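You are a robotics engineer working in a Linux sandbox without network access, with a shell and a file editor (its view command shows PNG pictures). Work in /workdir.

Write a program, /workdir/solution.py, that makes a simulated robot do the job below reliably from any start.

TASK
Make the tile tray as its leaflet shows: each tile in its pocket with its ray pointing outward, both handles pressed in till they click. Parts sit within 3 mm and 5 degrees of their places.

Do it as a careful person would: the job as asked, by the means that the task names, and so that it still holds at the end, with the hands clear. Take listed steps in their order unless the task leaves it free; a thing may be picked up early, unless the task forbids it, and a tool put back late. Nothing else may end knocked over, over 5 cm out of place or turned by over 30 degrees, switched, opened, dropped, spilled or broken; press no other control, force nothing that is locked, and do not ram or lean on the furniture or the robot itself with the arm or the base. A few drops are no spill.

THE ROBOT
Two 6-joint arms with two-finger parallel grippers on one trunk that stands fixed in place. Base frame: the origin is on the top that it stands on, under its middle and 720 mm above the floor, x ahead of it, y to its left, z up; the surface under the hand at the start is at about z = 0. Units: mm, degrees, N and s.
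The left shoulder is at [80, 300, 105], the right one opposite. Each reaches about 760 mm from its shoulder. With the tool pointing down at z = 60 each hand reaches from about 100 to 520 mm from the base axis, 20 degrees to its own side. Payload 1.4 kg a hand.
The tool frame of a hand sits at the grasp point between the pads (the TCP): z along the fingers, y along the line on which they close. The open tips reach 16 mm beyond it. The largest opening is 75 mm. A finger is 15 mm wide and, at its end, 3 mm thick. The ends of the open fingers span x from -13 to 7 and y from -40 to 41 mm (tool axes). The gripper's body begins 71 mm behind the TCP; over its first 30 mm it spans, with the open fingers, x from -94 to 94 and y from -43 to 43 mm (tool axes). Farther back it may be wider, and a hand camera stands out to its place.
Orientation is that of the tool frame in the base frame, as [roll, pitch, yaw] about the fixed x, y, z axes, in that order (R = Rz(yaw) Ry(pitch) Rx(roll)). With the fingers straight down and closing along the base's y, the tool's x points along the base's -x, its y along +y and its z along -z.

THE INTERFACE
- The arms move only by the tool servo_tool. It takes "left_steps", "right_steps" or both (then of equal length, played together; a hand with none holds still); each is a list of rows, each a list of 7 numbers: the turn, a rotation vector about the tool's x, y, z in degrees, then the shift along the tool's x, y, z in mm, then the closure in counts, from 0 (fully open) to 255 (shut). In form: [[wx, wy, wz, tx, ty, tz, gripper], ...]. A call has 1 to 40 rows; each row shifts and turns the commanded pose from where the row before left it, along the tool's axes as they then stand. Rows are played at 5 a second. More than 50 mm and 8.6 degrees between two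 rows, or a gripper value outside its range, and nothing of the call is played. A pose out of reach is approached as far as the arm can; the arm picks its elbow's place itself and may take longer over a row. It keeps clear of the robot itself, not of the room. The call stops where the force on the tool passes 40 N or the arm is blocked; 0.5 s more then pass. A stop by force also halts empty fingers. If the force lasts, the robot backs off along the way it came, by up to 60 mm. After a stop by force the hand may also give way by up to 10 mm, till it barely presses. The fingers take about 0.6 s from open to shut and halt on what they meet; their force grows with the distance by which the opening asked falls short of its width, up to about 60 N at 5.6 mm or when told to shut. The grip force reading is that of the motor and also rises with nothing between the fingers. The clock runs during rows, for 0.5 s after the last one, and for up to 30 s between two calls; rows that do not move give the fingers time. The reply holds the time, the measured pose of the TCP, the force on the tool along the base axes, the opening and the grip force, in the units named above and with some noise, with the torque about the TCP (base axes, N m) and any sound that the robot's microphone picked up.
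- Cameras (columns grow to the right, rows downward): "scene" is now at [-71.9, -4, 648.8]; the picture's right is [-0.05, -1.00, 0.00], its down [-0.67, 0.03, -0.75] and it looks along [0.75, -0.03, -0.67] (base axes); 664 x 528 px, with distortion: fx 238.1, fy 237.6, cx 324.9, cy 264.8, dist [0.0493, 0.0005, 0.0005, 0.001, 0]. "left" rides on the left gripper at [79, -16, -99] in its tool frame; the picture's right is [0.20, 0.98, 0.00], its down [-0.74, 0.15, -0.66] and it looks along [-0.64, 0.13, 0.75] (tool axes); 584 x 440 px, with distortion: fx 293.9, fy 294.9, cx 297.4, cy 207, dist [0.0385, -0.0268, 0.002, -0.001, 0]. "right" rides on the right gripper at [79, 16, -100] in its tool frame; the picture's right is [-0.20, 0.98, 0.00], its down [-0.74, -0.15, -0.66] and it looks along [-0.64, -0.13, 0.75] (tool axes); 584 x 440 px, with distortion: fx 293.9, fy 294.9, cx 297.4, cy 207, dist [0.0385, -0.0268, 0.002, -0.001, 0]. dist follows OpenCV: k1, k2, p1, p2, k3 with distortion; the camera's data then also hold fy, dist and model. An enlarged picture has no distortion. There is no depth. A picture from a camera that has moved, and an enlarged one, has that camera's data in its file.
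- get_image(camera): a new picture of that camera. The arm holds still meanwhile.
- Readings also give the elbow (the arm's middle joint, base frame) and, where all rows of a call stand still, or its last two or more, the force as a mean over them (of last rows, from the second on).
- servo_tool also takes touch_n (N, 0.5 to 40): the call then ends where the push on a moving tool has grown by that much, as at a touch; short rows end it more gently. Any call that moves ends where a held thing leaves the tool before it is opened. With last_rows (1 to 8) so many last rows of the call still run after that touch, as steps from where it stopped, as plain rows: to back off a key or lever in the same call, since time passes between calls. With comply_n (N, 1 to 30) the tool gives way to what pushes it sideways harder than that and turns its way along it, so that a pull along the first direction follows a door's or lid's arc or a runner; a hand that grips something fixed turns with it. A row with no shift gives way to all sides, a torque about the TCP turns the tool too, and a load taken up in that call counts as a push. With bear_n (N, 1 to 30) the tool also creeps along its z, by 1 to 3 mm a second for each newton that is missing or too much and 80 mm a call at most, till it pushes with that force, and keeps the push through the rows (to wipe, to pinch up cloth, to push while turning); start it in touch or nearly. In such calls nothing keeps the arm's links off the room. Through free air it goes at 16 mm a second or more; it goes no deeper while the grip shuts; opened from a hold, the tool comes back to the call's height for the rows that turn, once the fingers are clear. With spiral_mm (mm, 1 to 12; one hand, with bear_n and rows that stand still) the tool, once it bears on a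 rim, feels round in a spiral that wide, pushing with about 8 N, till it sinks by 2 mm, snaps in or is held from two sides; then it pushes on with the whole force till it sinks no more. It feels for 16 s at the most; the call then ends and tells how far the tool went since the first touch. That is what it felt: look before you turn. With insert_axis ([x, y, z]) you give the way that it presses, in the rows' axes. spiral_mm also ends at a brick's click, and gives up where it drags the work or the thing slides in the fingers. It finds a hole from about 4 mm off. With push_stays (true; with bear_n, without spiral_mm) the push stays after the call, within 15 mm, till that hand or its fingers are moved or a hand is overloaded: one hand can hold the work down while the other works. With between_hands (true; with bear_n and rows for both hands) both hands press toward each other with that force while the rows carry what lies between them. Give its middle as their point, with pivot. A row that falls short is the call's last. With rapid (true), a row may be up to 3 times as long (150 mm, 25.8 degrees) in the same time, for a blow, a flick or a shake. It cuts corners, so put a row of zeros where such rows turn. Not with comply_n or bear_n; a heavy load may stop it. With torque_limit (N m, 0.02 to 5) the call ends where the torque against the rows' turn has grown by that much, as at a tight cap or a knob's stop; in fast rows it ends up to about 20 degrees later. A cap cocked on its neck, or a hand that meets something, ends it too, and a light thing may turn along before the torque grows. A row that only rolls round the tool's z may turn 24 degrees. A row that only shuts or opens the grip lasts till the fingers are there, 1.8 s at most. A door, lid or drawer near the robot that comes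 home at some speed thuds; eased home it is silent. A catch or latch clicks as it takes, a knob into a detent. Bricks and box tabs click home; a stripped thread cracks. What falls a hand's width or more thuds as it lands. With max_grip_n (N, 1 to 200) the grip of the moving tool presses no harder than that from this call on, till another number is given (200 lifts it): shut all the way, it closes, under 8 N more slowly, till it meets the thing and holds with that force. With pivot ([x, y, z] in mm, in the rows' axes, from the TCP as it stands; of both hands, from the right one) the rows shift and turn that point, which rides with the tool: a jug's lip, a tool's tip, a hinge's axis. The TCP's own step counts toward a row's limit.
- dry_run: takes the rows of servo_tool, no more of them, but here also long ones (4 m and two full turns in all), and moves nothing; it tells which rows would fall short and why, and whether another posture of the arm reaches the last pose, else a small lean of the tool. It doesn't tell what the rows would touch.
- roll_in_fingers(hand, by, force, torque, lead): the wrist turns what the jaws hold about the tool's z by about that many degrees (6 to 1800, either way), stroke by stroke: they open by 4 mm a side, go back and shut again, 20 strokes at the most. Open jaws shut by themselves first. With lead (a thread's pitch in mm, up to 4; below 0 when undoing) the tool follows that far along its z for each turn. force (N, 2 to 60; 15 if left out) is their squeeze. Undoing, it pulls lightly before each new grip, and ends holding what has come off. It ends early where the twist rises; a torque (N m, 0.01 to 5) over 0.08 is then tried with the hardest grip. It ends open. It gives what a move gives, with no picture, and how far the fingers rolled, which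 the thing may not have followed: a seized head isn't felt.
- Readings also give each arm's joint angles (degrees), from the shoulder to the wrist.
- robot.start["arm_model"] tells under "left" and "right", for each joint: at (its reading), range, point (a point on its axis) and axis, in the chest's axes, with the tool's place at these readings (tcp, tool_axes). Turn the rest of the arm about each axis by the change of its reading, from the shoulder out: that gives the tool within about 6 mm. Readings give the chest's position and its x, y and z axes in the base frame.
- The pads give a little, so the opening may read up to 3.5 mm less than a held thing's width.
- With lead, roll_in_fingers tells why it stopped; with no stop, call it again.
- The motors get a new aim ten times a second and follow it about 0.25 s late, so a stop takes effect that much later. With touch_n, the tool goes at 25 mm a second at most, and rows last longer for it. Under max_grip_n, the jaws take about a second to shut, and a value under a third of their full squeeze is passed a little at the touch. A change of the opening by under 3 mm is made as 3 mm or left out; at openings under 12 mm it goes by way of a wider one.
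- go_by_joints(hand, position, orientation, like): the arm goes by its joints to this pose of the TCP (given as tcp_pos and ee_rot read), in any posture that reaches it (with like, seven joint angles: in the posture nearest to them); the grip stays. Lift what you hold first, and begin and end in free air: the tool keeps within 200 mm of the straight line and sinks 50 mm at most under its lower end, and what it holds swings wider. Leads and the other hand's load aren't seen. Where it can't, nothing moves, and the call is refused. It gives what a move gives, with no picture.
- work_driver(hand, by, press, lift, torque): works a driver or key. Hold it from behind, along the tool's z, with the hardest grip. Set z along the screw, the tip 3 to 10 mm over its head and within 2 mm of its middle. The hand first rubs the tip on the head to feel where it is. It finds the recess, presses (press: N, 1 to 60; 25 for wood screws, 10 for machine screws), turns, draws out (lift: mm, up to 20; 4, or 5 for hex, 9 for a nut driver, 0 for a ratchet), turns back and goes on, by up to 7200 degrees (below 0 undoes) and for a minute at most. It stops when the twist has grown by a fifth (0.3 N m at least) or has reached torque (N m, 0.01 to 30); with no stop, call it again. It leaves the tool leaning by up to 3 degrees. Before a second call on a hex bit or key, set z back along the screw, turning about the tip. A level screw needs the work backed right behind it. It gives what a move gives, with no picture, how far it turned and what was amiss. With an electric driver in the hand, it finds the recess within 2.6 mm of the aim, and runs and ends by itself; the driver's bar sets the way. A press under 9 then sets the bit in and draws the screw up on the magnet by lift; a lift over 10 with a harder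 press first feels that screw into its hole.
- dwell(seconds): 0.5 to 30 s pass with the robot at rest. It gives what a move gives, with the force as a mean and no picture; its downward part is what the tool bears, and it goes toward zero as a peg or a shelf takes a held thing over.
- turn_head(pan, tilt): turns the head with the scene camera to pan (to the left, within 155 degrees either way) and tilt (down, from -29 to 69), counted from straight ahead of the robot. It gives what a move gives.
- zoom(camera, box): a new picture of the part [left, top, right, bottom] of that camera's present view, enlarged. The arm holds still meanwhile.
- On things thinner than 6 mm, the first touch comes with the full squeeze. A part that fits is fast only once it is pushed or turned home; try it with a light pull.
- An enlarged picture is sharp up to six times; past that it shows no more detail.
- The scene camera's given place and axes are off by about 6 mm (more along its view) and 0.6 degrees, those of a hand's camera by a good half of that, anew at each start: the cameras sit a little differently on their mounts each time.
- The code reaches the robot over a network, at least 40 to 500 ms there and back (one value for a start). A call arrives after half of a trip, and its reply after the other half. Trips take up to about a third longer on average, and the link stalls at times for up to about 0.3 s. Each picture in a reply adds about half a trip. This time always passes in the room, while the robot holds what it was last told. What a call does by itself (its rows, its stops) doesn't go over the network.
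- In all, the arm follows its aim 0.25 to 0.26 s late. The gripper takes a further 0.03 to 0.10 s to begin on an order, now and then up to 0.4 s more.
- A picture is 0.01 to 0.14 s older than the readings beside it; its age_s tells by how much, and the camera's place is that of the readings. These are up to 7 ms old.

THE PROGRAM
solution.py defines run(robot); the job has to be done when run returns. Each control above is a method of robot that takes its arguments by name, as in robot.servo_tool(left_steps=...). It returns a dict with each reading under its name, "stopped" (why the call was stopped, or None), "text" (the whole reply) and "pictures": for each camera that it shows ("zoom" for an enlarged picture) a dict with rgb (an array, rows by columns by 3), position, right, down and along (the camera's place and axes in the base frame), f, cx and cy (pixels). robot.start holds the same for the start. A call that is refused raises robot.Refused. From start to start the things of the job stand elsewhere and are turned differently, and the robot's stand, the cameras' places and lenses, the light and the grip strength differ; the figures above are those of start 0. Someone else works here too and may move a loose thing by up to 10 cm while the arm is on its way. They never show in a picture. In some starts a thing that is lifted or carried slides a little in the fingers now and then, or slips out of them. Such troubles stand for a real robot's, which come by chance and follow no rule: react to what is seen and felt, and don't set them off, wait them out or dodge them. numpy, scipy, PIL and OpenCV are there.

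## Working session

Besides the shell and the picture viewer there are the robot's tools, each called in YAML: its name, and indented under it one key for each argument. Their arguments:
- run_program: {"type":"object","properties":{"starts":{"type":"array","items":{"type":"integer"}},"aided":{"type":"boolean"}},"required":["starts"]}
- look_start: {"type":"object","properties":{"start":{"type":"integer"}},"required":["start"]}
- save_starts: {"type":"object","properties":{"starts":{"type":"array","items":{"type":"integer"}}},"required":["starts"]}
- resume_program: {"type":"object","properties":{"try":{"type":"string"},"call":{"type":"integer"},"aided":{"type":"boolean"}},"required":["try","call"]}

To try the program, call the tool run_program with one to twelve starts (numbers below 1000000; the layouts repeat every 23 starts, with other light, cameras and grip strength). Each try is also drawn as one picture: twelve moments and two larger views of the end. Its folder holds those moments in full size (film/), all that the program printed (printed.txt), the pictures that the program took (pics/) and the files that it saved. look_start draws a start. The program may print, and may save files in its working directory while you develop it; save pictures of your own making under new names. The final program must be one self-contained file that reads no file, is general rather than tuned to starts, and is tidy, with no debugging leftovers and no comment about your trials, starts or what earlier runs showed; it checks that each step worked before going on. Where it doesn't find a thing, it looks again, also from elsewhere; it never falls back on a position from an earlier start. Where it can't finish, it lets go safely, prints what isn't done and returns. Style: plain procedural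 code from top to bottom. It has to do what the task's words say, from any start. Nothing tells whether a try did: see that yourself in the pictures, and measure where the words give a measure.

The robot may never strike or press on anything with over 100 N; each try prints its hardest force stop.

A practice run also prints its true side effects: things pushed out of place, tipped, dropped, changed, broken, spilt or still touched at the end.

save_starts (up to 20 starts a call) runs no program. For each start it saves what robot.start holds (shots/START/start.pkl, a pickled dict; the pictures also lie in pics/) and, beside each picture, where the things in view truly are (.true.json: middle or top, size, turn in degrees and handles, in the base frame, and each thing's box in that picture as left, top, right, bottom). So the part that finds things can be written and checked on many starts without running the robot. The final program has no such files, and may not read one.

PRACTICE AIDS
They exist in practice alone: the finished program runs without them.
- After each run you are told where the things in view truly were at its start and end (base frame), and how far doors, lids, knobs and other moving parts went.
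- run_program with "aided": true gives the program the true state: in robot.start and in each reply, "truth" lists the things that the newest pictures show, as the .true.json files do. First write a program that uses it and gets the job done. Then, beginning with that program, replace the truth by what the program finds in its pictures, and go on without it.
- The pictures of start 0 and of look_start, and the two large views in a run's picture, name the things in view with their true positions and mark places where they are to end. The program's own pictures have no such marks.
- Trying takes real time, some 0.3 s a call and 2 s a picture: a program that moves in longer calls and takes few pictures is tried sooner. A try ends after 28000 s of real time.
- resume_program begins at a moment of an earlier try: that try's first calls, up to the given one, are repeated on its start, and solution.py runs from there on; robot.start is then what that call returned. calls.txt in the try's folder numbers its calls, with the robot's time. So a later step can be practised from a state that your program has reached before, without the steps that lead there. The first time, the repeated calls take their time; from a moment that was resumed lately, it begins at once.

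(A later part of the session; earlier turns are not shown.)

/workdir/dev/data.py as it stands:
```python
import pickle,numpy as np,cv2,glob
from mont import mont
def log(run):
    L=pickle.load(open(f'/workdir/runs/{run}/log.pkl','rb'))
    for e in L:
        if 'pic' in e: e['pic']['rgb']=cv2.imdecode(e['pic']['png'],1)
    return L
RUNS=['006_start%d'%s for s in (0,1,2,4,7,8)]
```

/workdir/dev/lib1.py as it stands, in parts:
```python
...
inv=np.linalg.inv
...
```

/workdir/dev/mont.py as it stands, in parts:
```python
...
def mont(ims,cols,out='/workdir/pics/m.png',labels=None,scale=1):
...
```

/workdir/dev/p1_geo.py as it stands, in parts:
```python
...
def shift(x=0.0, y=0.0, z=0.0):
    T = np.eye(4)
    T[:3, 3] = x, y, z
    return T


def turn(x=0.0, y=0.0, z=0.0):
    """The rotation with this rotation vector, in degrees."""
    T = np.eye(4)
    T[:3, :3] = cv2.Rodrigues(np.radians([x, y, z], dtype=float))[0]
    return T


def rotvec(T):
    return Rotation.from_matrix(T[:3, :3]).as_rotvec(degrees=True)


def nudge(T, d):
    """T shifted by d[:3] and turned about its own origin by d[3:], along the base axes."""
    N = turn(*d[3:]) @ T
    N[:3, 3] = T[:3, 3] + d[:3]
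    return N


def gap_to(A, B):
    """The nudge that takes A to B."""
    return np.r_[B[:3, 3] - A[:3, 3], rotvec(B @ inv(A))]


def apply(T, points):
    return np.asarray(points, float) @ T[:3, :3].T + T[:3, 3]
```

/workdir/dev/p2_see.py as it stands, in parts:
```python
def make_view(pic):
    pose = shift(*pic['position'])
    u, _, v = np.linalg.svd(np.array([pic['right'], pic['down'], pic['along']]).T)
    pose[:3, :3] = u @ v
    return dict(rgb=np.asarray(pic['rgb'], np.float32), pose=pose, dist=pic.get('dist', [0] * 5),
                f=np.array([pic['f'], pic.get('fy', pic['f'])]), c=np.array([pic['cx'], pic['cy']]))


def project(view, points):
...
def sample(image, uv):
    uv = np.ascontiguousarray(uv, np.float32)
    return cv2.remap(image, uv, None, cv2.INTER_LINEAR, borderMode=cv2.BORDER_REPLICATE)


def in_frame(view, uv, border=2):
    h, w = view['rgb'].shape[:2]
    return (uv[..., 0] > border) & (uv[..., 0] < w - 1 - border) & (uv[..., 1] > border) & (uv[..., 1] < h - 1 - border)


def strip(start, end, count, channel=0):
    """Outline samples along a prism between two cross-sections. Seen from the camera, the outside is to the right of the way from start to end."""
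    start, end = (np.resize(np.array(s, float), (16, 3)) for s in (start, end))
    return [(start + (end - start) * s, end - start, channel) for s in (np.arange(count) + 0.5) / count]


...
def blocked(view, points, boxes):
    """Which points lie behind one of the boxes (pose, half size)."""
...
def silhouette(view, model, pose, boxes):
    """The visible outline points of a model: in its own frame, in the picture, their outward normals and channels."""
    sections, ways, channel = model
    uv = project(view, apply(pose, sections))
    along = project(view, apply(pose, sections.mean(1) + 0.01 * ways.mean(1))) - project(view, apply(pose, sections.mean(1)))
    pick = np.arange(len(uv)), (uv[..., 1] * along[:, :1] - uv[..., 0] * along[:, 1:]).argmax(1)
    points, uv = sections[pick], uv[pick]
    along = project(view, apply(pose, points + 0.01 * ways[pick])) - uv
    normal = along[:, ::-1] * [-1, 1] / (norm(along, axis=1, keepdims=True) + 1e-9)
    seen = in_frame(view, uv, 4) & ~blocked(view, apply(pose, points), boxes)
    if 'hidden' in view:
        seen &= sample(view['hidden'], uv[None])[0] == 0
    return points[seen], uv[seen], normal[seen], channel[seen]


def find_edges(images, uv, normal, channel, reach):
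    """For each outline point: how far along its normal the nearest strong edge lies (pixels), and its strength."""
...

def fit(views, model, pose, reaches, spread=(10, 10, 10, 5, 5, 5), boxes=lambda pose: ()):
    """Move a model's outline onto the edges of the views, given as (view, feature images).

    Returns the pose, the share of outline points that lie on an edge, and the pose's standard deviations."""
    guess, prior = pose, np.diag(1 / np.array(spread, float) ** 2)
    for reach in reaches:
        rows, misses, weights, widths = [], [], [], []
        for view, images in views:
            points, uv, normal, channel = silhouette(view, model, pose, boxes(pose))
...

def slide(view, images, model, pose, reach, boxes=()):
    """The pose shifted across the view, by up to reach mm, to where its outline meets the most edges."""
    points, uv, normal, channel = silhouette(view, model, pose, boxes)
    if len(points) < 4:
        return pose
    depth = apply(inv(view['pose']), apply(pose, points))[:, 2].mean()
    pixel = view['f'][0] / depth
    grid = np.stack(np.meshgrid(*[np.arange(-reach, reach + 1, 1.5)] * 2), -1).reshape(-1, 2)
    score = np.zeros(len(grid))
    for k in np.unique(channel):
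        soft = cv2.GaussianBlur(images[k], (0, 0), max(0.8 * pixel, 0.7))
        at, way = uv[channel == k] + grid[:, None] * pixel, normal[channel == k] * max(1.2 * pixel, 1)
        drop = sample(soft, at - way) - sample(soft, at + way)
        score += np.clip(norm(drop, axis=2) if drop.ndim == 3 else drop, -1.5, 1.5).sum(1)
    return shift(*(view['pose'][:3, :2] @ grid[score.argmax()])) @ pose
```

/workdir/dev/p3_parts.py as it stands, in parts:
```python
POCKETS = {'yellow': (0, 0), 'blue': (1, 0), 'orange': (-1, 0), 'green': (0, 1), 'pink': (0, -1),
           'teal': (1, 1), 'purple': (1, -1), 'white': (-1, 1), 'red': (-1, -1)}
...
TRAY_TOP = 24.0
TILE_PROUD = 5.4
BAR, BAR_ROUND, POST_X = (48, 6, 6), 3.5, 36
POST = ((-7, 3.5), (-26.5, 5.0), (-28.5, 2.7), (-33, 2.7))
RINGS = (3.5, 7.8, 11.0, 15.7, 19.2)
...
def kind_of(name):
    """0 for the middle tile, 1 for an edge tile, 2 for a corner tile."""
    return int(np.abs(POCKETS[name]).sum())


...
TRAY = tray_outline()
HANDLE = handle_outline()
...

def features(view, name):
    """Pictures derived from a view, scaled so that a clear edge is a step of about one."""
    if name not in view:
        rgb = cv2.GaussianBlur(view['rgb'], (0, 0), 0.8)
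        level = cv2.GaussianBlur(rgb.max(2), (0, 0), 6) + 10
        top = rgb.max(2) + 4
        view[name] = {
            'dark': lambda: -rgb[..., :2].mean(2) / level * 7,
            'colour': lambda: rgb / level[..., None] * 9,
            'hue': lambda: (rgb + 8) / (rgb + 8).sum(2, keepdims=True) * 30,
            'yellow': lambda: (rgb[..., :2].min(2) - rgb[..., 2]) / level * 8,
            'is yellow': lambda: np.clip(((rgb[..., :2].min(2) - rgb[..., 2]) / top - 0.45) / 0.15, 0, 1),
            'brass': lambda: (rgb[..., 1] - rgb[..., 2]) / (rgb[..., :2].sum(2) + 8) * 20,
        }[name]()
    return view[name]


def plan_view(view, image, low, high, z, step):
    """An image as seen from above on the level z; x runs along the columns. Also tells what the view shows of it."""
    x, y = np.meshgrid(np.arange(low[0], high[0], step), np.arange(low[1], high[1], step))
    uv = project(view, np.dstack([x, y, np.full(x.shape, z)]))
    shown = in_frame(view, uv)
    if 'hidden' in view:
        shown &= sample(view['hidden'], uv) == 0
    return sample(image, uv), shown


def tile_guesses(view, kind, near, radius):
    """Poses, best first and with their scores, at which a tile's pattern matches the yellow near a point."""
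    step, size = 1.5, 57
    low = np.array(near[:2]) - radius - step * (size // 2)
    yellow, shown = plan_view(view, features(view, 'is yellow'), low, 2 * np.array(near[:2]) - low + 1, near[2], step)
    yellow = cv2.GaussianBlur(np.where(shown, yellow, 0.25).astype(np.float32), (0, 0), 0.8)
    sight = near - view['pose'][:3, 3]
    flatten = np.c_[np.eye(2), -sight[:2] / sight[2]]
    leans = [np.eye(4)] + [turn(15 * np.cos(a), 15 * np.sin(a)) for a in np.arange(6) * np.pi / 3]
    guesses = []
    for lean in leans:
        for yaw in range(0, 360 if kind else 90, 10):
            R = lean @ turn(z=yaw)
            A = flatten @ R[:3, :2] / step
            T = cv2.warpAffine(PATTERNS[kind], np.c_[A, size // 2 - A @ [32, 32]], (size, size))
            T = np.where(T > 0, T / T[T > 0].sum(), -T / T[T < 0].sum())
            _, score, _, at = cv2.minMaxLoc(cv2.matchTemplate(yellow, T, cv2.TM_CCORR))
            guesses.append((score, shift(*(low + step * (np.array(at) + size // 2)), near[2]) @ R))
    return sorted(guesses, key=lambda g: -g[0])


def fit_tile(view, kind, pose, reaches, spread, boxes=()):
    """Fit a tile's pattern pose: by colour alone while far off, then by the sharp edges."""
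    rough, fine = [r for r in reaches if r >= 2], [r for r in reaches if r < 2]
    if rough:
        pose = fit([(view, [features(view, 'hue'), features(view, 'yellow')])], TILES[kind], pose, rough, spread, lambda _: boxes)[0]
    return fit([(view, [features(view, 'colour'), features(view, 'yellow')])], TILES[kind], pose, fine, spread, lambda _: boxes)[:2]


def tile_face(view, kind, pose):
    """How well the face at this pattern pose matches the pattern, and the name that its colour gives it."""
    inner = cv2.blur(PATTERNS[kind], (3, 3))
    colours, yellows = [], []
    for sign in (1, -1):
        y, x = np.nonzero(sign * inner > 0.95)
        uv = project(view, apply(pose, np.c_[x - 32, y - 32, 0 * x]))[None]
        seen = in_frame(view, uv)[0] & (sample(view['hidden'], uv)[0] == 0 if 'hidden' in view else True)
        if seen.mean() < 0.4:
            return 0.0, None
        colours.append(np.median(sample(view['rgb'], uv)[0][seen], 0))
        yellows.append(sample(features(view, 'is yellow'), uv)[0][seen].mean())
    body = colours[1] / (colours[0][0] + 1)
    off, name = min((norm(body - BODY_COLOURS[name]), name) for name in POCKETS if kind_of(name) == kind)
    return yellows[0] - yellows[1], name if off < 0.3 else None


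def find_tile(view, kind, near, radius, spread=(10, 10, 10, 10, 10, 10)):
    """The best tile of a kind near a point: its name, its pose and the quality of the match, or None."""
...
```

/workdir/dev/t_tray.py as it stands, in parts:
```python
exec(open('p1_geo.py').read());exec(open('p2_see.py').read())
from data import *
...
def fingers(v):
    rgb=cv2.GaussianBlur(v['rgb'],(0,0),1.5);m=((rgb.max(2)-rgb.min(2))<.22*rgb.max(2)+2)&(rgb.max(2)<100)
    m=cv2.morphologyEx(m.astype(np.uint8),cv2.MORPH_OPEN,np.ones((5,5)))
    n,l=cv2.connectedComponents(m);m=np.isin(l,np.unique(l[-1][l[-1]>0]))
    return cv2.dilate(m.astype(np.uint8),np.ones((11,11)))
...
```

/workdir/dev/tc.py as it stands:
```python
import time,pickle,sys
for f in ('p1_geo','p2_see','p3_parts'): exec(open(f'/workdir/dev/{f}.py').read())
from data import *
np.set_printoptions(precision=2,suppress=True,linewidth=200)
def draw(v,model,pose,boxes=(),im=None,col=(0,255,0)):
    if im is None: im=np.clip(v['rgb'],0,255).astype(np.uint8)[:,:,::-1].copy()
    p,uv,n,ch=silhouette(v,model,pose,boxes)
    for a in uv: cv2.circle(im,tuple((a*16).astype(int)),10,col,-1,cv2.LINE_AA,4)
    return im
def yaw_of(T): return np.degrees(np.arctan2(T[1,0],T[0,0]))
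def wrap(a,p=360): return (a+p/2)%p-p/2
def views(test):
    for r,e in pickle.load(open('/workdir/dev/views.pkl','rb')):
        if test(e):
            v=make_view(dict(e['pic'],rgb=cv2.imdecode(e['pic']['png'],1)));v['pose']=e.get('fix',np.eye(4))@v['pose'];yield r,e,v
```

View /workdir/pics/m.png

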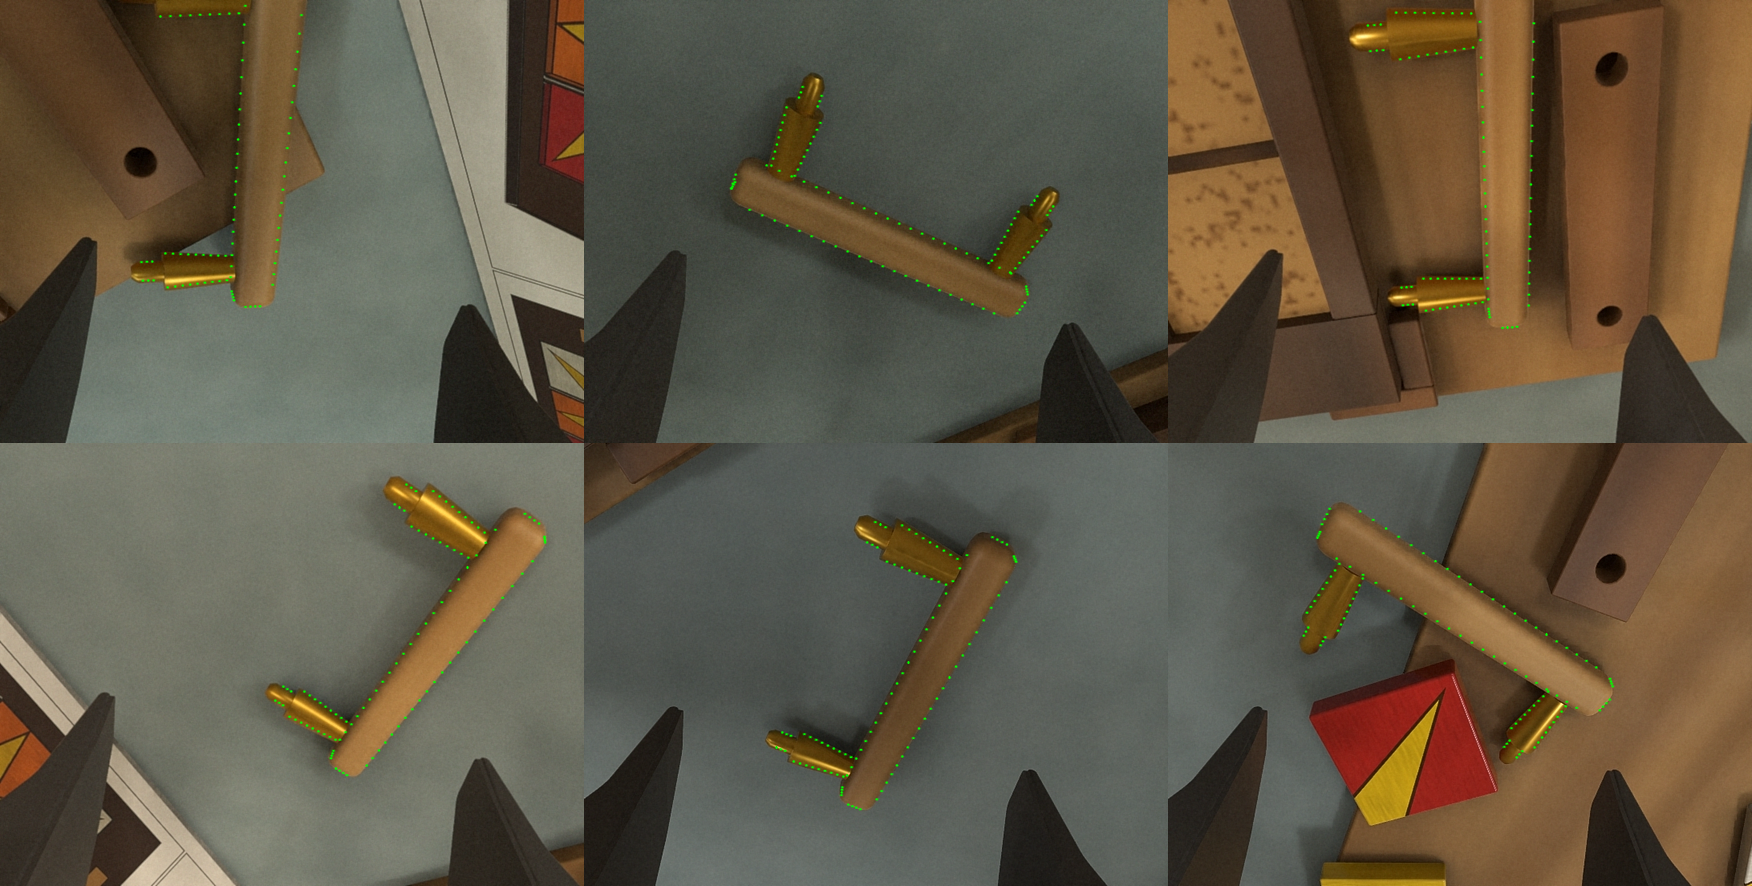

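```bash
cd /workdir/dev; python3 - <<'E'
s=open('p2_see.py').read()
a=s.index("def fit(");b=s.index("def slide")
s=s[:a]+'''def fit(views, model, pose, reaches, spread=(10, 10, 10, 5, 5, 5), boxes=lambda pose: (), slack=0.01):
    """Move a model's outline onto the edges of the views, given as (view, feature images).

    Each round looks for edges within one of the reaches (mm). The spread says how far off the pose may be, the slack
    by how much all edges may seem to lie outside the model. Returns the pose and the share of points on an edge."""
    guess, prior = pose, np.diag(1 / np.r_[spread, slack, slack] ** 2)
    for reach in reaches:
        rows, misses, weights, widths = [], [], [], []
        for view, images in views:
            points, uv, normal, channel = silhouette(view, model, pose, boxes(pose))
            if len(points) < 4:
                continue
            scale = view['f'][0] / norm(apply(pose, points) - view['pose'][:3, 3], axis=1)
            width = max(reach * scale.mean(), 1.5)
            miss, strength = find_edges(images, uv, normal, channel, width)
            moved = project(view, np.array([apply(nudge(pose, d), points) for d in np.eye(6) * 0.01]))
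            rows.append(np.c_[((moved - uv) * normal).sum(2).T * 100, np.eye(2)[channel] * scale[:, None]])
            misses.append(miss)
            weights.append(np.clip(strength, 0, 1) ** 2)
            widths.append(np.full(len(miss), width))
        if not rows:
            return guess, 0.0
        J, miss, weight, width = (np.concatenate(v) for v in (rows, misses, weights, widths))
        step = np.zeros(8)
        for tight in (1.0, 0.5, 0.3, 0.3):
            w = weight / (1 + ((miss - J @ step) / (tight * width)) ** 2) ** 2 / (0.5 * width) ** 2
            step = np.linalg.solve(J.T @ (J * w[:, None]) + prior, J.T @ (w * miss) + prior @ np.r_[gap_to(pose, guess), 0, 0])
        pose = nudge(pose, step[:6])
    return pose, np.mean((np.abs(miss - J @ step) < 0.6 * width) & (weight > 0.2))


'''+s[b:]
open('p2_see.py','w').write(s)
s=open('p3_parts.py').read()
s=s.replace("(48, 6, 6), 3.5, 36","(48, 6, 6), 2.6, 36").replace("((-7, 3.5), (-26.5, 5.0), (-28.5, 2.7), (-33, 2.7))","((-7, 3.8), (-26.5, 5.45), (-28.5, 2.9), (-33, 2.9))")
s=s.replace("spread, lambda _: boxes)[:2]","spread, lambda _: boxes)")
open('p3_parts.py','w').write(s)
E
cat > t_h0.py <<'E'
from tc import *
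def guess(t,sgn): return shift(*t['centre'])@turn(z=t['yaw']+90)@turn(x=sgn*t['tilt'])@shift(z=15)
box=lambda T:[(T,(46,4.5,4.5))]
for r,e,v in views(lambda e:'handle' in e['tag'] and e['cam']=='left'):
    t=[t for t in e['truth'] if 'handle' in t['name'] and str(t['centre']) in e['tag']]
    if not t or t[0]['centre'][2] not in(6,16,33): continue
    t=t[0];im=[features(v,'colour'),features(v,'brass')]
    best=max((fit([(v,im)],HANDLE,slide(v,im,HANDLE,guess(t,s),10),(4,3,2,1.5,1,.7,.5),(10,10,10,10,10,10),boxes=box,slack=.3) for s in (1,-1)),key=lambda f:f[1])
    T=best[0]
    p,uv,n,ch=silhouette(v,HANDLE,T,box(T));m,st=find_edges(im,uv,n,ch,5);m=m*norm(apply(T,p)-v['pose'][:3,3],axis=1)/v['f'][0]
    G={'side':(ch==0)&(abs(p[:,0])<43),'end':(ch==0)&(abs(p[:,0])>46),'post0':(ch==1)&(p[:,2]>-14),'post1':(ch==1)&(p[:,2]<-20)&(p[:,2]>-27),'pin':p[:,2]<-28}
    print(r[4:],'Z' if e['box'] else ' ',t['centre'],round(best[1],2),apply(T,[0,0,-15])-t['centre'],'slope,tilt',np.degrees(np.arcsin(T[2,[0,2]])).round(1),np.array([np.mean(m[g&(st>.4)]) for k,g in G.items()]))
E
python3 t_h0.py 2>/dev/null
```

```text
start1   [470.0, 230.0, 33.0] 0.8 [ 0.56 -1.12 -2.7 ] slope,tilt [ 0.2 88.2] [ 0.02  0.08  0.28 -0.33  1.24]
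start1   [470.0, 230.0, 33.0] 0.66 [-0.45 -1.3   0.02] slope,tilt [ 0.7 89.3] [ 0.22  0.33 -0.1  -0.42  1.55]
start1 Z [470.0, 230.0, 33.0] 0.68 [ 0.22 -1.27 -0.2 ] slope,tilt [-0.1 89.4] [-0.17 -0.03  0.17  0.11  0.39]
start1   [485.0, 46.0, 16.0] 0.83 [ 0.83 -2.77  2.25] slope,tilt [0.4 1.1] [ 0.38 -0.25 -0.09 -0.66  0.53]
start1   [485.0, 46.0, 16.0] 0.84 [-0.3  -3.56  1.65] slope,tilt [-2.  -3.6] [ 0.03  0.1   0.27 -0.11  0.52]
start1 Z [485.0, 46.0, 16.0] 0.88 [-0.47 -1.47  6.08] slope,tilt [1. 1.] [ 0.1  -0.39  0.05  0.05 -0.01]
start2   [470.0, 230.0, 33.0] 0.83 [ 1.81 -0.35 -0.48] slope,tilt [ 0.2 88.8] [-0.08 -0.1  -0.15 -0.32  0.97]
start2   [470.0, 230.0, 33.0] 0.56 [-0.91  4.06  4.13] slope,tilt [-2.7 86.2] [-0.52 -0.02   nan  0.18   nan]
start2 Z [470.0, 230.0, 33.0] 0.73 [-0.69  4.51  5.03] slope,tilt [-1.8 87.1] [-0.25 -0.11   nan  0.22   nan]
start4   [399.0, 26.0, 6.0] 0.97 [ 0.45 -1.44  1.12] slope,tilt [ 1.9 -1.6] [-0.15 -0.15  0.37  0.06  0.12]
start4   [399.0, 26.0, 6.0] 0.94 [ 1.33 -0.18  2.81] slope,tilt [ 1.1 -2.6] [-0.51 -0.31  0.2  -0.17  0.07]
start4 Z [399.0, 26.0, 6.0] 0.95 [1.6  0.19 2.34] slope,tilt [ 0.3 -2.4] [-0.02 -0.07 -0.01 -0.07 -0.07]
start7   [429.0, 203.0, 16.0] 0.67 [ 1.52 -0.07 -0.99] slope,tilt [-0.5 -0.6] [-1.22 -0.51  0.65  0.23  1.06]
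start7   [429.0, 203.0, 16.0] 0.86 [-0.1  -1.66 -3.12] slope,tilt [ 3.  -5.4] [ 0.43 -0.55  0.5   0.35  0.58]
start7 Z [429.0, 203.0, 16.0] 0.83 [-0.32 -0.74  0.09] slope,tilt [ 1.3 -3.9] [ 0.36  0.01  0.16 -0.01  0.09]
start7   [441.0, 19.0, 6.0] 0.97 [-0.44 -3.64  6.15] slope,tilt [-2.1 -3.1] [ 0.13 -0.08  0.19 -0.23 -0.26]
start7   [441.0, 19.0, 6.0] 0.97 [ 2.14 -0.04  0.28] slope,tilt [ 1.9 -3.7] [-0.09 -0.03  0.47  0.02  0.19]
start7 Z [441.0, 19.0, 6.0] 0.86 [ 2.15 -0.09  0.55] slope,tilt [ 2.1 -3.3] [0.19 0.04 0.15 0.07 0.  ]
start8   [401.0, 50.0, 6.0] 0.91 [ 4.39 -0.3   3.96] slope,tilt [0.9 0.2] [-0.27 -0.17  0.6  -0.17  0.34]
start8   [401.0, 50.0, 6.0] 0.92 [ 1.39 -2.62 -0.91] slope,tilt [ 2.7 -3. ] [-0.08  0.11  0.74  0.27  0.42]
start8 Z [401.0, 50.0, 6.0] 0.94 [ 1.44 -2.52 -0.08] slope,tilt [ 2.4 -2.7] [0.09 0.06 0.17 0.11 0.07]
start8   [501.0, 407.0, 16.0] 0.67 [0.37 2.5  7.14] slope,tilt [2.3 1.7] [-0.52 -1.34 -0.15 -0.37 -0.3 ]
start8   [501.0, 407.0, 16.0] 0.32 [ 0.01 -0.14  3.53] slope,tilt [ 2.5 -7.8] [-0.42  0.02  0.95 -0.43 -0.27]
start8 Z [501.0, 407.0, 16.0] 0.89 [0.21 3.15 3.99] slope,tilt [-1.3 -0.1] [ 0.03 -0.38 -0.11 -0.08 -0.12]
```

```bash
cd /workdir/dev
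cat >> p3_parts.py <<'E'


def back_project(view, uv, z):
    """The point on the level z that a pixel shows."""
    ray = view['pose'][:3, :3] @ np.r_[(uv - view['c']) / view['f'], 1]
    return view['pose'][:3, 3] + ray * (z - view['pose'][2, 3]) / min(ray[2], -1e-3)


def corners(box):
    pose, half = box
    return apply(pose, np.array(np.meshgrid(*[(-1, 1)] * 3)).reshape(3, -1).T * half)


def cover(view, bodies):
    """A mask of the convex bodies, each given by its points."""
    mask = np.zeros(view['rgb'].shape[:2], np.uint8)
    for points in bodies:
        cv2.fillConvexPoly(mask, cv2.convexHull(np.int32(np.round(project(view, points)))), 1)
    return mask


def spots(view, mask, smallest, largest):
    """Where the patches of a mask lie whose area, in square mm, is in this range; the largest comes first."""
    _, _, stats, middles = cv2.connectedComponentsWithStats(mask.astype(np.uint8))
    found = []
    for area, uv in zip(stats[1:, cv2.CC_STAT_AREA], middles[1:]):
        point = back_project(view, uv, 18)
        area = area * (norm(point - view['pose'][:3, 3]) / view['f'][0]) ** 2
        if smallest < area < largest:
            found.append((area, point))
    return [point for _, point in sorted(found, key=lambda f: -f[0])]


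def fit_handle(views, pose, reaches, spread, boxes=()):
    """Fit a handle's pose. Returns it with the quality of the match, which is about 2 at best."""
    pose, share = fit([(view, [features(view, 'colour'), features(view, 'brass')]) for view in views], HANDLE, pose,
                      reaches, spread, lambda at: [(at, (46, 4.5, 4.5)), *boxes], 0.3)
    return pose, share + handle_face(views, pose, boxes)


def handle_face(views, pose, boxes=()):
    """How well the views show brass at the posts and wood at the bar of a handle at this pose, from 0 to 1."""
    posts = apply(pose, [(x, 0, z) for x in (-POST_X, POST_X) for z in np.arange(-8, -27, -2)])
    bar = apply(pose, [(x, 0, 0) for x in np.arange(-45, 46, 5)])
    brass, wood = [], []
    for view in views:
        for points, hiding, feature, found in ((posts, [(pose, BAR)], 'is brass', brass), (bar, [], 'is wood', wood)):
            uv = project(view, points)
            seen = shown(view, uv[None])[0] & ~blocked(view, points, [*hiding, *boxes])
            found += list(sample(features(view, feature), uv[None])[0][seen])
    return (np.mean(brass) if len(brass) > 2 else 0.7) * np.mean(wood) if len(wood) > 3 else 0.0


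def handle_guesses(view, near, radius, boxes):
    """Poses of handles that put their posts on two brass patches near a point, those that match best first."""
    brass = (features(view, 'is brass') > 0.5) & (cover(view, map(corners, boxes)) + view['hidden'] == 0)
    posts = [point for point in spots(view, brass, 25, 420) if norm(point[:2] - near[:2]) < radius + 50]
    guesses = []
    for i, a in enumerate(posts):
        for b in posts[:i]:
            if 56 < norm(b - a) < 90:
                middle = shift(*(a + b) / 2) @ turn(z=np.degrees(np.arctan2(*(b - a)[1::-1])))
                poses = [middle @ turn(x=roll) @ shift(z=19) for roll in (0, 180, 65, 90, 115, -65, -90, -115)]
                scored = sorted(((handle_face([view], pose), pose) for pose in poses), key=lambda g: -g[0])
                guesses += [guess for guess in scored[:6] if guess[0] > 0.3]
    return [pose for _, pose in sorted(guesses, key=lambda g: -g[0])]


def find_handles(views, guesses, boxes):
    """The distinct handles that fit the views from these guesses, as (quality, pose), the best first."""
    found = []
    for guess in guesses:
        pose, _ = fit_handle(views, guess, (5, 4, 3), (8, 8, 8, 12, 12, 12), boxes)
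        pose, quality = fit_handle(views, pose, (2, 1.5, 1, 0.7), (6, 6, 6, 8, 8, 8), boxes)
        if quality > 1.15:
            found.append((quality, pose))
    return distinct(found)


def posts_middle(pose):
    return apply(pose, (0, 0, -19))


def distinct(handles):
    kept = []
    for quality, pose in sorted(handles, key=lambda h: -h[0]):
        if all(norm(posts_middle(pose) - posts_middle(other)) > 25 for _, other in kept):
            kept.append((quality, pose))
    return kept


def find_shape(views, feature, z, rectangles, yaws, avoid=None):
    """The pose on the level z at which rectangles (x, y, half x, half y, weight) best match a feature, and the score."""
    step, low, high, size = 4, (-100, -850), (950, 900), 131
    total = count = 0
    for view in views:
        image, seen = plan_view(view, features(view, feature), low, high, z, step)
        total, count = total + (image - 0.5) * seen, count + seen
    plan = (total / np.maximum(count, 1)).astype(np.float32)
    if avoid is not None:
        cv2.fillConvexPoly(plan, cv2.convexHull(np.int32((corners(avoid)[:, :2] - low) / step)), -0.5)
    grid = np.dstack([*np.meshgrid(*[(np.arange(size) - size // 2) * step] * 2), np.zeros((size, size))])
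    found = []
    for yaw in yaws:
        x, y, _ = apply(turn(z=-yaw), grid).transpose(2, 0, 1)
        pattern = np.zeros((size, size), np.float32)
        for cx, cy, dx, dy, weight in rectangles:
            pattern[(abs(x - cx) < dx) & (abs(y - cy) < dy)] = weight
        _, score, _, at = cv2.minMaxLoc(cv2.matchTemplate(plan, pattern / abs(pattern).sum() * 2, cv2.TM_CCORR))
        found.append((shift(*(low + step * (np.array(at) + size // 2)), z) @ turn(z=yaw), score))
    return max(found, key=lambda f: f[1])


def fit_tray(view, pose, boxes=(), lost=False):
    """The tray's pose and the share of its outline that matches; when it is lost, after a wide search."""
    pair = view, [features(view, 'dark')]
    if not lost:
        return fit([pair], TRAY, pose, (3, 2, 1.5, 1, 0.7), (3, 3, 3, 0.6, 0.6, 0.6), lambda _: boxes)
    best = pose, 0.0
    for dz, yaw in [(dz, yaw) for yaw in (0, -3, 3) for dz in (0, -10, 10)]:
        guess = slide(*pair, TRAY, nudge(pose, np.array([0, 0, dz, 0, 0, yaw])), 24, boxes)
        best = max(best, fit([pair], TRAY, guess, (8, 6, 4, 3, 2, 1.5, 1, 1), boxes=lambda _: boxes), key=lambda f: f[1])
        if best[1] > 0.75:
            break
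    return best
E
python3 - <<'E'
s=open('p3_parts.py').read()
a=s.index("def features");b=s.index("def plan_view")
s=s[:a]+'''def ramp(value, start, end):
    return np.clip((value - start) / (end - start), 0, 1)


def features(view, name):
    """Pictures derived from a view: in some a clear edge is a step of about one, others say from 0 to 1 what is there."""
    if name not in view:
        rgb = cv2.GaussianBlur(view['rgb'], (0, 0), 0.8)
        r, g, b = rgb.transpose(2, 0, 1)
        top = rgb.max(2) + 4
        level = cv2.GaussianBlur(top, (0, 0), 6) + 6
        brass = (g - b) / (r + g + 8) * 20
        view[name] = {
            'dark': lambda: -(r + g) / level * 3.5,
            'black': lambda: -top / level * 10,
            'colour': lambda: rgb / level[..., None] * 9,
            'hue': lambda: (rgb + 8) / (rgb + 8).sum(2, keepdims=True) * 30,
            'yellow': lambda: (np.minimum(r, g) - b) / level * 8,
            'brass': lambda: brass,
            'is yellow': lambda: ramp((np.minimum(r, g) - b) / top, 0.45, 0.6),
            'is brass': lambda: ramp(brass, 4.0, 4.9) * ramp(g / (r + 1), 0.4, 0.46),
            'is wood': lambda: ramp(brass, 1.2, 1.9) * ramp(brass, 5.4, 4.6) * ramp(g / (r + 1), 0.95, 0.87),
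            'is dark': lambda: ramp(top / np.median(top), 0.85, 0.7),
            'is white': lambda: ramp(top / np.median(top), 1.05, 1.25) * ramp(rgb.min(2) / top, 0.65, 0.75),
        }[name]()
    return view[name]


'''+s[b:]
s=s.replace('''    shown = in_frame(view, uv)
    if 'hidden' in view:
        shown &= sample(view['hidden'], uv) == 0
    return sample(image, uv), shown''','''    return sample(image, uv), shown(view, uv)''')
s=s.replace("yellow, shown = plan_view","yellow, seen = plan_view").replace("np.where(shown, yellow","np.where(seen, yellow")
s=s.replace("seen = in_frame(view, uv)[0] & (sample(view['hidden'], uv)[0] == 0 if 'hidden' in view else True)","seen = shown(view, uv)[0]")
open('p3_parts.py','w').write(s)
s=open('p2_see.py').read()
a=s.index("def in_frame");b=s.index("def strip")
s=s[:a]+'''def shown(view, uv):
    """Which of a grid of pixels lie in the picture and clear of the hand's own fingers."""
    height, width = view['hidden'].shape
    inside = (uv > 3).all(-1) & (uv[..., 0] < width - 4) & (uv[..., 1] < height - 4)
    return inside & (sample(view['hidden'], uv) == 0)


'''+s[b:]
s=s.replace('''    seen = in_frame(view, uv, 4) & ~blocked(view, apply(pose, points), boxes)
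    if 'hidden' in view:
        seen &= sample(view['hidden'], uv[None])[0] == 0
''','''    seen = shown(view, uv[None])[0] & ~blocked(view, apply(pose, points), boxes)
''')
s=s.replace("""dist=pic.get('dist', [0] * 5),
""","""dist=pic.get('dist', [0] * 5),
                hidden=np.zeros(pic['rgb'].shape[:2], np.uint8),
""")
open('p2_see.py','w').write(s)
E
cat > p5_survey.py <<'E'


room = {}
parts = {}
HANDLES = ('first handle', 'second handle')
HEAD_TURNS = ((12, 54), (42, 47), (-28, 52))


def part_boxes(name, pose):
    if name in POCKETS:
        return [(pose @ shift(z=-5), (24, 24, 5))]
    return [(pose, BAR)] + [(pose @ shift(x, 0, -21), (5, 5, 15)) for x in (-POST_X, POST_X)]


def loose_boxes(skip=(), grow=0.0):
    return [(at, np.add(half, (grow, grow, 0))) for name, pose in parts.items() if name not in skip
            for at, half in part_boxes(name, pose)]


def work_board():
    return room['tray'] @ shift(45, 98, -19), (155, 225, 5)


def obstacles(skip=()):
    """Boxes, as (pose, half size), for all that a hand could meet."""
    tray = room['tray']
    boxes = [(shift(z=-50), (2000, 2000, 50)), work_board(), (tray @ shift(z=-7), (91, 114, 7)),
             (tray @ shift(z=-9), (100, 123, 5)), (room['leaflet'] @ turn(y=20) @ shift(10, 0, 140), (10, 215, 145))]
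    boxes += [(tray @ shift(160, y, -8.5), (11.5, 47.5, 5.5)) for y in (83, -57)]
    if 'parts board' in room:
        boxes.append((room['parts board'] @ shift(z=-5), (150, 150, 5)))
    return boxes + loose_boxes(skip)


def map_room(views):
    """Find the tray, the parts board and the leaflet. The tray, being level, also corrects the head camera's pose."""
    frame = [(0, 0, 103, 126, -1), (0, 0, 91, 114, 1), (0, 0, 78, 78, -0.5)]
    guess, _ = find_shape(views, 'is dark', TRAY_TOP, frame, range(-30, 31, 5))
    (seen, share), view = max(((fit_tray(view, guess, lost=True), view) for view in views[:1]), key=lambda f: f[0][1])
    if share < 0.5:
        raise RuntimeError('the tray was not found')
    room['tray'] = shift(*guess[:2, 3], TRAY_TOP) @ turn(z=rotvec(seen)[2])
    room['head fix'] = inv(view['pose']) @ room['tray'] @ inv(seen) @ view['pose']
    for view in views:
        view['pose'] = view['pose'] @ room['head fix']
    board, score = find_shape(views, 'is wood', 10, [(0, 0, 170, 170, -1), (0, 0, 150, 150, 1), (0, 0, 130, 130, 0.2)],
                              range(-44, 46, 2), work_board())
    if score > 0.3:
        room['parts board'] = board
    room['leaflet'], score2 = find_shape(views, 'is white', 0, [(0, 0, 24, 240, -1), (12, 0, 12, 210, 1)], range(-30, 31, 2))
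    print(share, score, score2)


def on_table(point):
    """Whether a point seen on the table is in front of the leaflet's picture and within the arms' range."""
    x, y, _ = apply(inv(room['leaflet']), point)
    return (x < 0 or abs(y) > 290) and 100 < point[0] < 680 and abs(point[1]) < 760


def find_parts(views):
    """Enter the tiles and handles that views of the whole table show."""
    tiles, handles = {}, []
    for view in views:
        boxes = []
        for point in filter(on_table, spots(view, features(view, 'is yellow') > 0.5, 120, 2600)):
            if not blocked(view, point[None] - (0, 0, 25), boxes)[0]:
                found = [tile for tile in (find_tile(view, kind, point, 18, (6, 6, 5, 8, 8, 10)) for kind in range(3)) if tile]
                if found:
                    name, pose, quality = max(found, key=lambda tile: tile[2])
                    boxes.append((pose @ shift(z=-5), (25, 25, 6)))
                    tiles[name] = max(tiles.get(name, (0, None)), (quality, pose), key=lambda tile: tile[0])
        guesses = [pose for pose in handle_guesses(view, np.zeros(2), 1000, boxes) if on_table(pose[:3, 3])]
        handles += find_handles([view], guesses[:30], boxes)
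    return tiles, distinct(handles)
E
cat > t_sur.py <<'E'
from tc import *
exec(open('p5_survey.py').read())
ims=[]
for r in RUNS:
    L={e['tag']:e for e in log(r)};V=[make_view(L['zoom%d'%p]['pic']) for p,_ in HEAD_TURNS];room.clear();t0=time.time()
    truth={(t['name'],tuple(t['centre'])):t for e in L.values() if e['cam']=='scene' for t in e['truth']}.values()
    map_room(V);t1=time.time();tiles,hs=find_parts(V);print(r,'time',round(t1-t0,1),round(time.time()-t1,1))
    for t in truth:
        n=t['name'].split()[0];c=np.array(t['centre'])
        if t['name'].endswith(' tile'):
            if n not in tiles: print('  MISSING',t)
            else: print('  ',n,round(tiles[n][0],1),(apply(tiles[n][1],[0,0,-5])-c).round(),round(wrap(yaw_of(tiles[n][1])-t['yaw']-90,90 if n=='yellow' else 360)),end='')
        elif 'handle' in t['name']:
            q,T=min(hs,key=lambda h:norm(apply(h[1],[0,0,-15])-c));print('\n   handle',len(hs),round(q,2),(apply(T,[0,0,-15])-c).round(),t['tilt'],np.degrees(np.arccos(T[2,2])).round(),end='')
        else:
            k={'tray frame':'tray','tile parts board':'parts board','tile tray leaflet':'leaflet'}.get(t['name'])
            if k: print('\n  ',k,(room[k][:2,3]-c[:2]).round(),round(wrap(yaw_of(room[k])-t['yaw'],90)),end='')
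    print()
E
python3 t_sur.py
```

```text
0.9318181818181818 0.8624199032783508 0.7905800342559814
006_start0 time 0.4 4.7
   teal 1.8 [ 3. -4. -2.] 3   blue 1.5 [ 1. -2.  0.] 0   purple 1.9 [-2. -4. -5.] 0   green 1.7 [-3. -6. -5.] -1   yellow 1.6 [ 1. -4. -2.] 0   pink 1.9 [-5. -2. -1.] -1   white 1.8 [-0. -4. -1.] -1   orange 1.9 [-5. -2.  0.] -1   red 2.0 [ 2. -2. -4.] -1
   handle 2 1.84 [ 3. -5. -2.] 111 136.0
   handle 2 1.67 [ 1. -4. -9.] 180 178.0
   parts board [-7. -2.] 0
0.8762626262626263 0.8356266021728516 0.7870079278945923
006_start1 time 0.4 4.2
   teal 1.8 [ 4.  6. -3.] -1   blue 1.8 [ 2.  6. -2.] 1   purple 1.9 [2. 1. 1.] -1   green 1.9 [ 4. -1. -2.] 0  MISSING {'name': 'yellow tile', 'centre': [386.0, 480.0, 12.0], 'size': [48.0, 48.0, 10.0], 'yaw': -178.0, 'tilt': 18, 'foot_top_z': [0.0, 25.0]}
   pink 1.6 [-1.  3.  6.] 0   white 1.9 [ 5.  4. -2.] 0   orange 1.7 [ 3. -1. -0.] 2   red 1.9 [ 3.  4. -1.] 0
   handle 2 1.91 [ 6.  5. -5.] 0 3.0
   handle 2 1.77 [2. 3. 1.] 90 90.0
   parts board [1. 3.] -1
0.9116161616161617 0.8056981563568115 0.8141124844551086
006_start2 time 0.4 4.0
   teal 1.8 [ 7.  7. -3.] 0   blue 1.5 [ 7.  7. -1.] 0   purple 1.9 [10. -3. -4.] 0   yellow 1.8 [11.  6. -4.] -1   pink 1.7 [ 7. -2. -2.] 0   white 1.8 [ 8.  7. -1.] 0   orange 1.7 [ 7. -2. -2.] -1   red 2.0 [ 7.  9. -4.] 0
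   handle 2 1.85 [10.  7. -5.] 0 2.0
   handle 2 1.94 [ 4. -0.  4.] 86 89.0
   parts board [ 5. -2.] 0   green 2.0 [ 6. -2. -1.] 0
0.9772727272727273 0.8416792750358582 0.8160597681999207
006_start4 time 0.4 3.6
   teal 1.9 [ 9. -9. -2.] 0   blue 1.8 [ 9. -9. -2.] 2   purple 1.9 [ -3. -13.  -3.] 0   green 1.9 [ -4. -13.  -4.] 0  MISSING {'name': 'yellow tile', 'centre': [516.0, 513.0, 13.0], 'size': [48.0, 48.0, 10.0], 'yaw': -104.0, 'tilt': 18, 'foot_top_z': [0.0, 27.0]}
   pink 1.8 [ -2. -13.  -5.] 0   white 1.9 [11. -8. -4.] 0   orange 1.9 [ -2. -13.  -4.] 0   red 1.9 [  9. -10.  -2.] 0
   handle 2 1.87 [  8. -13.  -6.] 90 93.0
   handle 2 1.9 [ -6. -14.   9.] 90 86.0
   parts board [ -7. -13.] 0
0.9318181818181818 0.8360075950622559 0.9257913827896118
006_start7 time 0.4 4.3
   teal 1.7 [-0. -4. -5.] 0   blue 1.5 [ 0. -5. -4.] 1   purple 2.0 [-5. -1. -4.] 0   green 1.9 [-2. -3. -9.] 0   yellow 1.8 [-3. -4. -2.] 0   pink 1.8 [-4. -7. -2.] -1   white 1.8 [-2. -7. -2.] 0   orange 1.7 [-9. -2.  2.] 1   red 1.9 [-1. -6. -4.] 0
   handle 2 1.68 [-6. -8.  0.] 90 86.0
   handle 2 1.99 [-15.  -7.  11.] 90 91.0
   parts board [-8. -2.] 1
0.989821882951654 0.8633289337158203 0.8922138214111328
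006_start8 time 0.4 3.8
   teal 1.7 [-1. -5. -4.] 0   blue 1.6 [-1. -7. -2.] 0   purple 1.9 [-4. -4. -6.] 0   green 1.8 [-6. -1. -4.] 0  MISSING {'name': 'yellow tile', 'centre': [485.0, 523.0, 15.0], 'size': [48.0, 48.0, 10.0], 'yaw': 20.0, 'tilt': 0, 'foot_top_z': [10.0, 20.0]}
   pink 1.7 [-5. -2. -3.] 0   white 1.9 [-0. -5. -5.] 1   orange 1.7 [-7. -2. -2.] -1   red 1.8 [-2. -5. -2.] 0
   handle 2 1.92 [-10.  -6.   5.] 90 88.0
   handle 2 1.87 [-4. -8. -0.] 90 90.0
   parts board [-11.  -2.] 0
```

```bash
cd /workdir/dev; cat > t_y.py <<'E'
from tc import *
ims=[]
for r,e,v in views(lambda e:e['tag']=='zoom42' or e['tag'].startswith('yellow') or e['tag'].startswith('teal') or e['tag'].startswith('blue')):
    nm='yellow' if e['tag']=='zoom42' else e['tag'].split()[0];k=kind_of(nm)
    t=[t for t in e['truth'] if t['name']==nm+' tile']
    if not t: continue
    c=np.array(t[0]['centre'])+[0,0,5];g=tile_guesses(v,k,c,25)[:4];o=[]
    for sc,G in g:
        T,sh=fit_tile(v,k,G,(4,3,2,1.5,1,.7,.5),(10,)*6);m,n=tile_face(v,k,T);o.append((sh+m,sc,sh,m,n,T))
    b=max(o,key=lambda x:x[0])
    if b[0]<1.65 or b[4]!=nm:
        print(r,e['tag'],t[0]['tilt'],np.round(b[1:4],2),b[4],(b[5][:3,3]-c).round())
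        u=project(v,[c])[0].astype(int);w=int(v['f'][0]*45/norm(c-v['pose'][:3,3]))
        ims.append(cv2.resize(draw(v,TILES[k],b[5])[max(u[1]-w,0):u[1]+w,max(u[0]-w,0):u[0]+w],(300,300)))
mont(ims[:12],6)
E
python3 t_y.py
```

```text
006_start0 zoom42 0 [0.39 0.98 0.63] yellow [ 5. -4. -5.]
006_start0 blue tile 0 [0.81 0.66 0.87] blue [-1.  1.  0.]
006_start0 blue tile 0 [0.81 0.7  0.93] blue [ 0.  1. -1.]
006_start1 zoom42 18 [0.25 1.   0.39] yellow [ 9.  8. -3.]
006_start1 teal tile 0 [0.88 0.63 1.  ] teal [-3.  1. -4.]
006_start1 blue tile 19 [0.74 0.65 0.99] blue [-5.  3. -2.]
006_start1 blue tile 19 [0.65 0.65 0.91] blue [-5.  2. -3.]
006_start2 blue tile 0 [0.87 0.65 0.99] blue [-0. -1.  2.]
006_start4 zoom42 18 [0.22 0.77 0.3 ] yellow [ 10. -10.  -4.]
006_start4 blue tile 15 [0.81 0.64 0.99] blue [1. 1. 1.]
006_start4 blue tile 15 [0.78 0.68 0.97] blue [ 3.  3. -2.]
006_start7 blue tile 0 [0.69 0.64 0.82] blue [2. 2. 2.]
006_start7 blue tile 0 [0.7  0.64 0.87] blue [1. 1. 3.]
006_start8 zoom42 0 [0.31 0.82 0.57] yellow [-5. -5.  3.]
```

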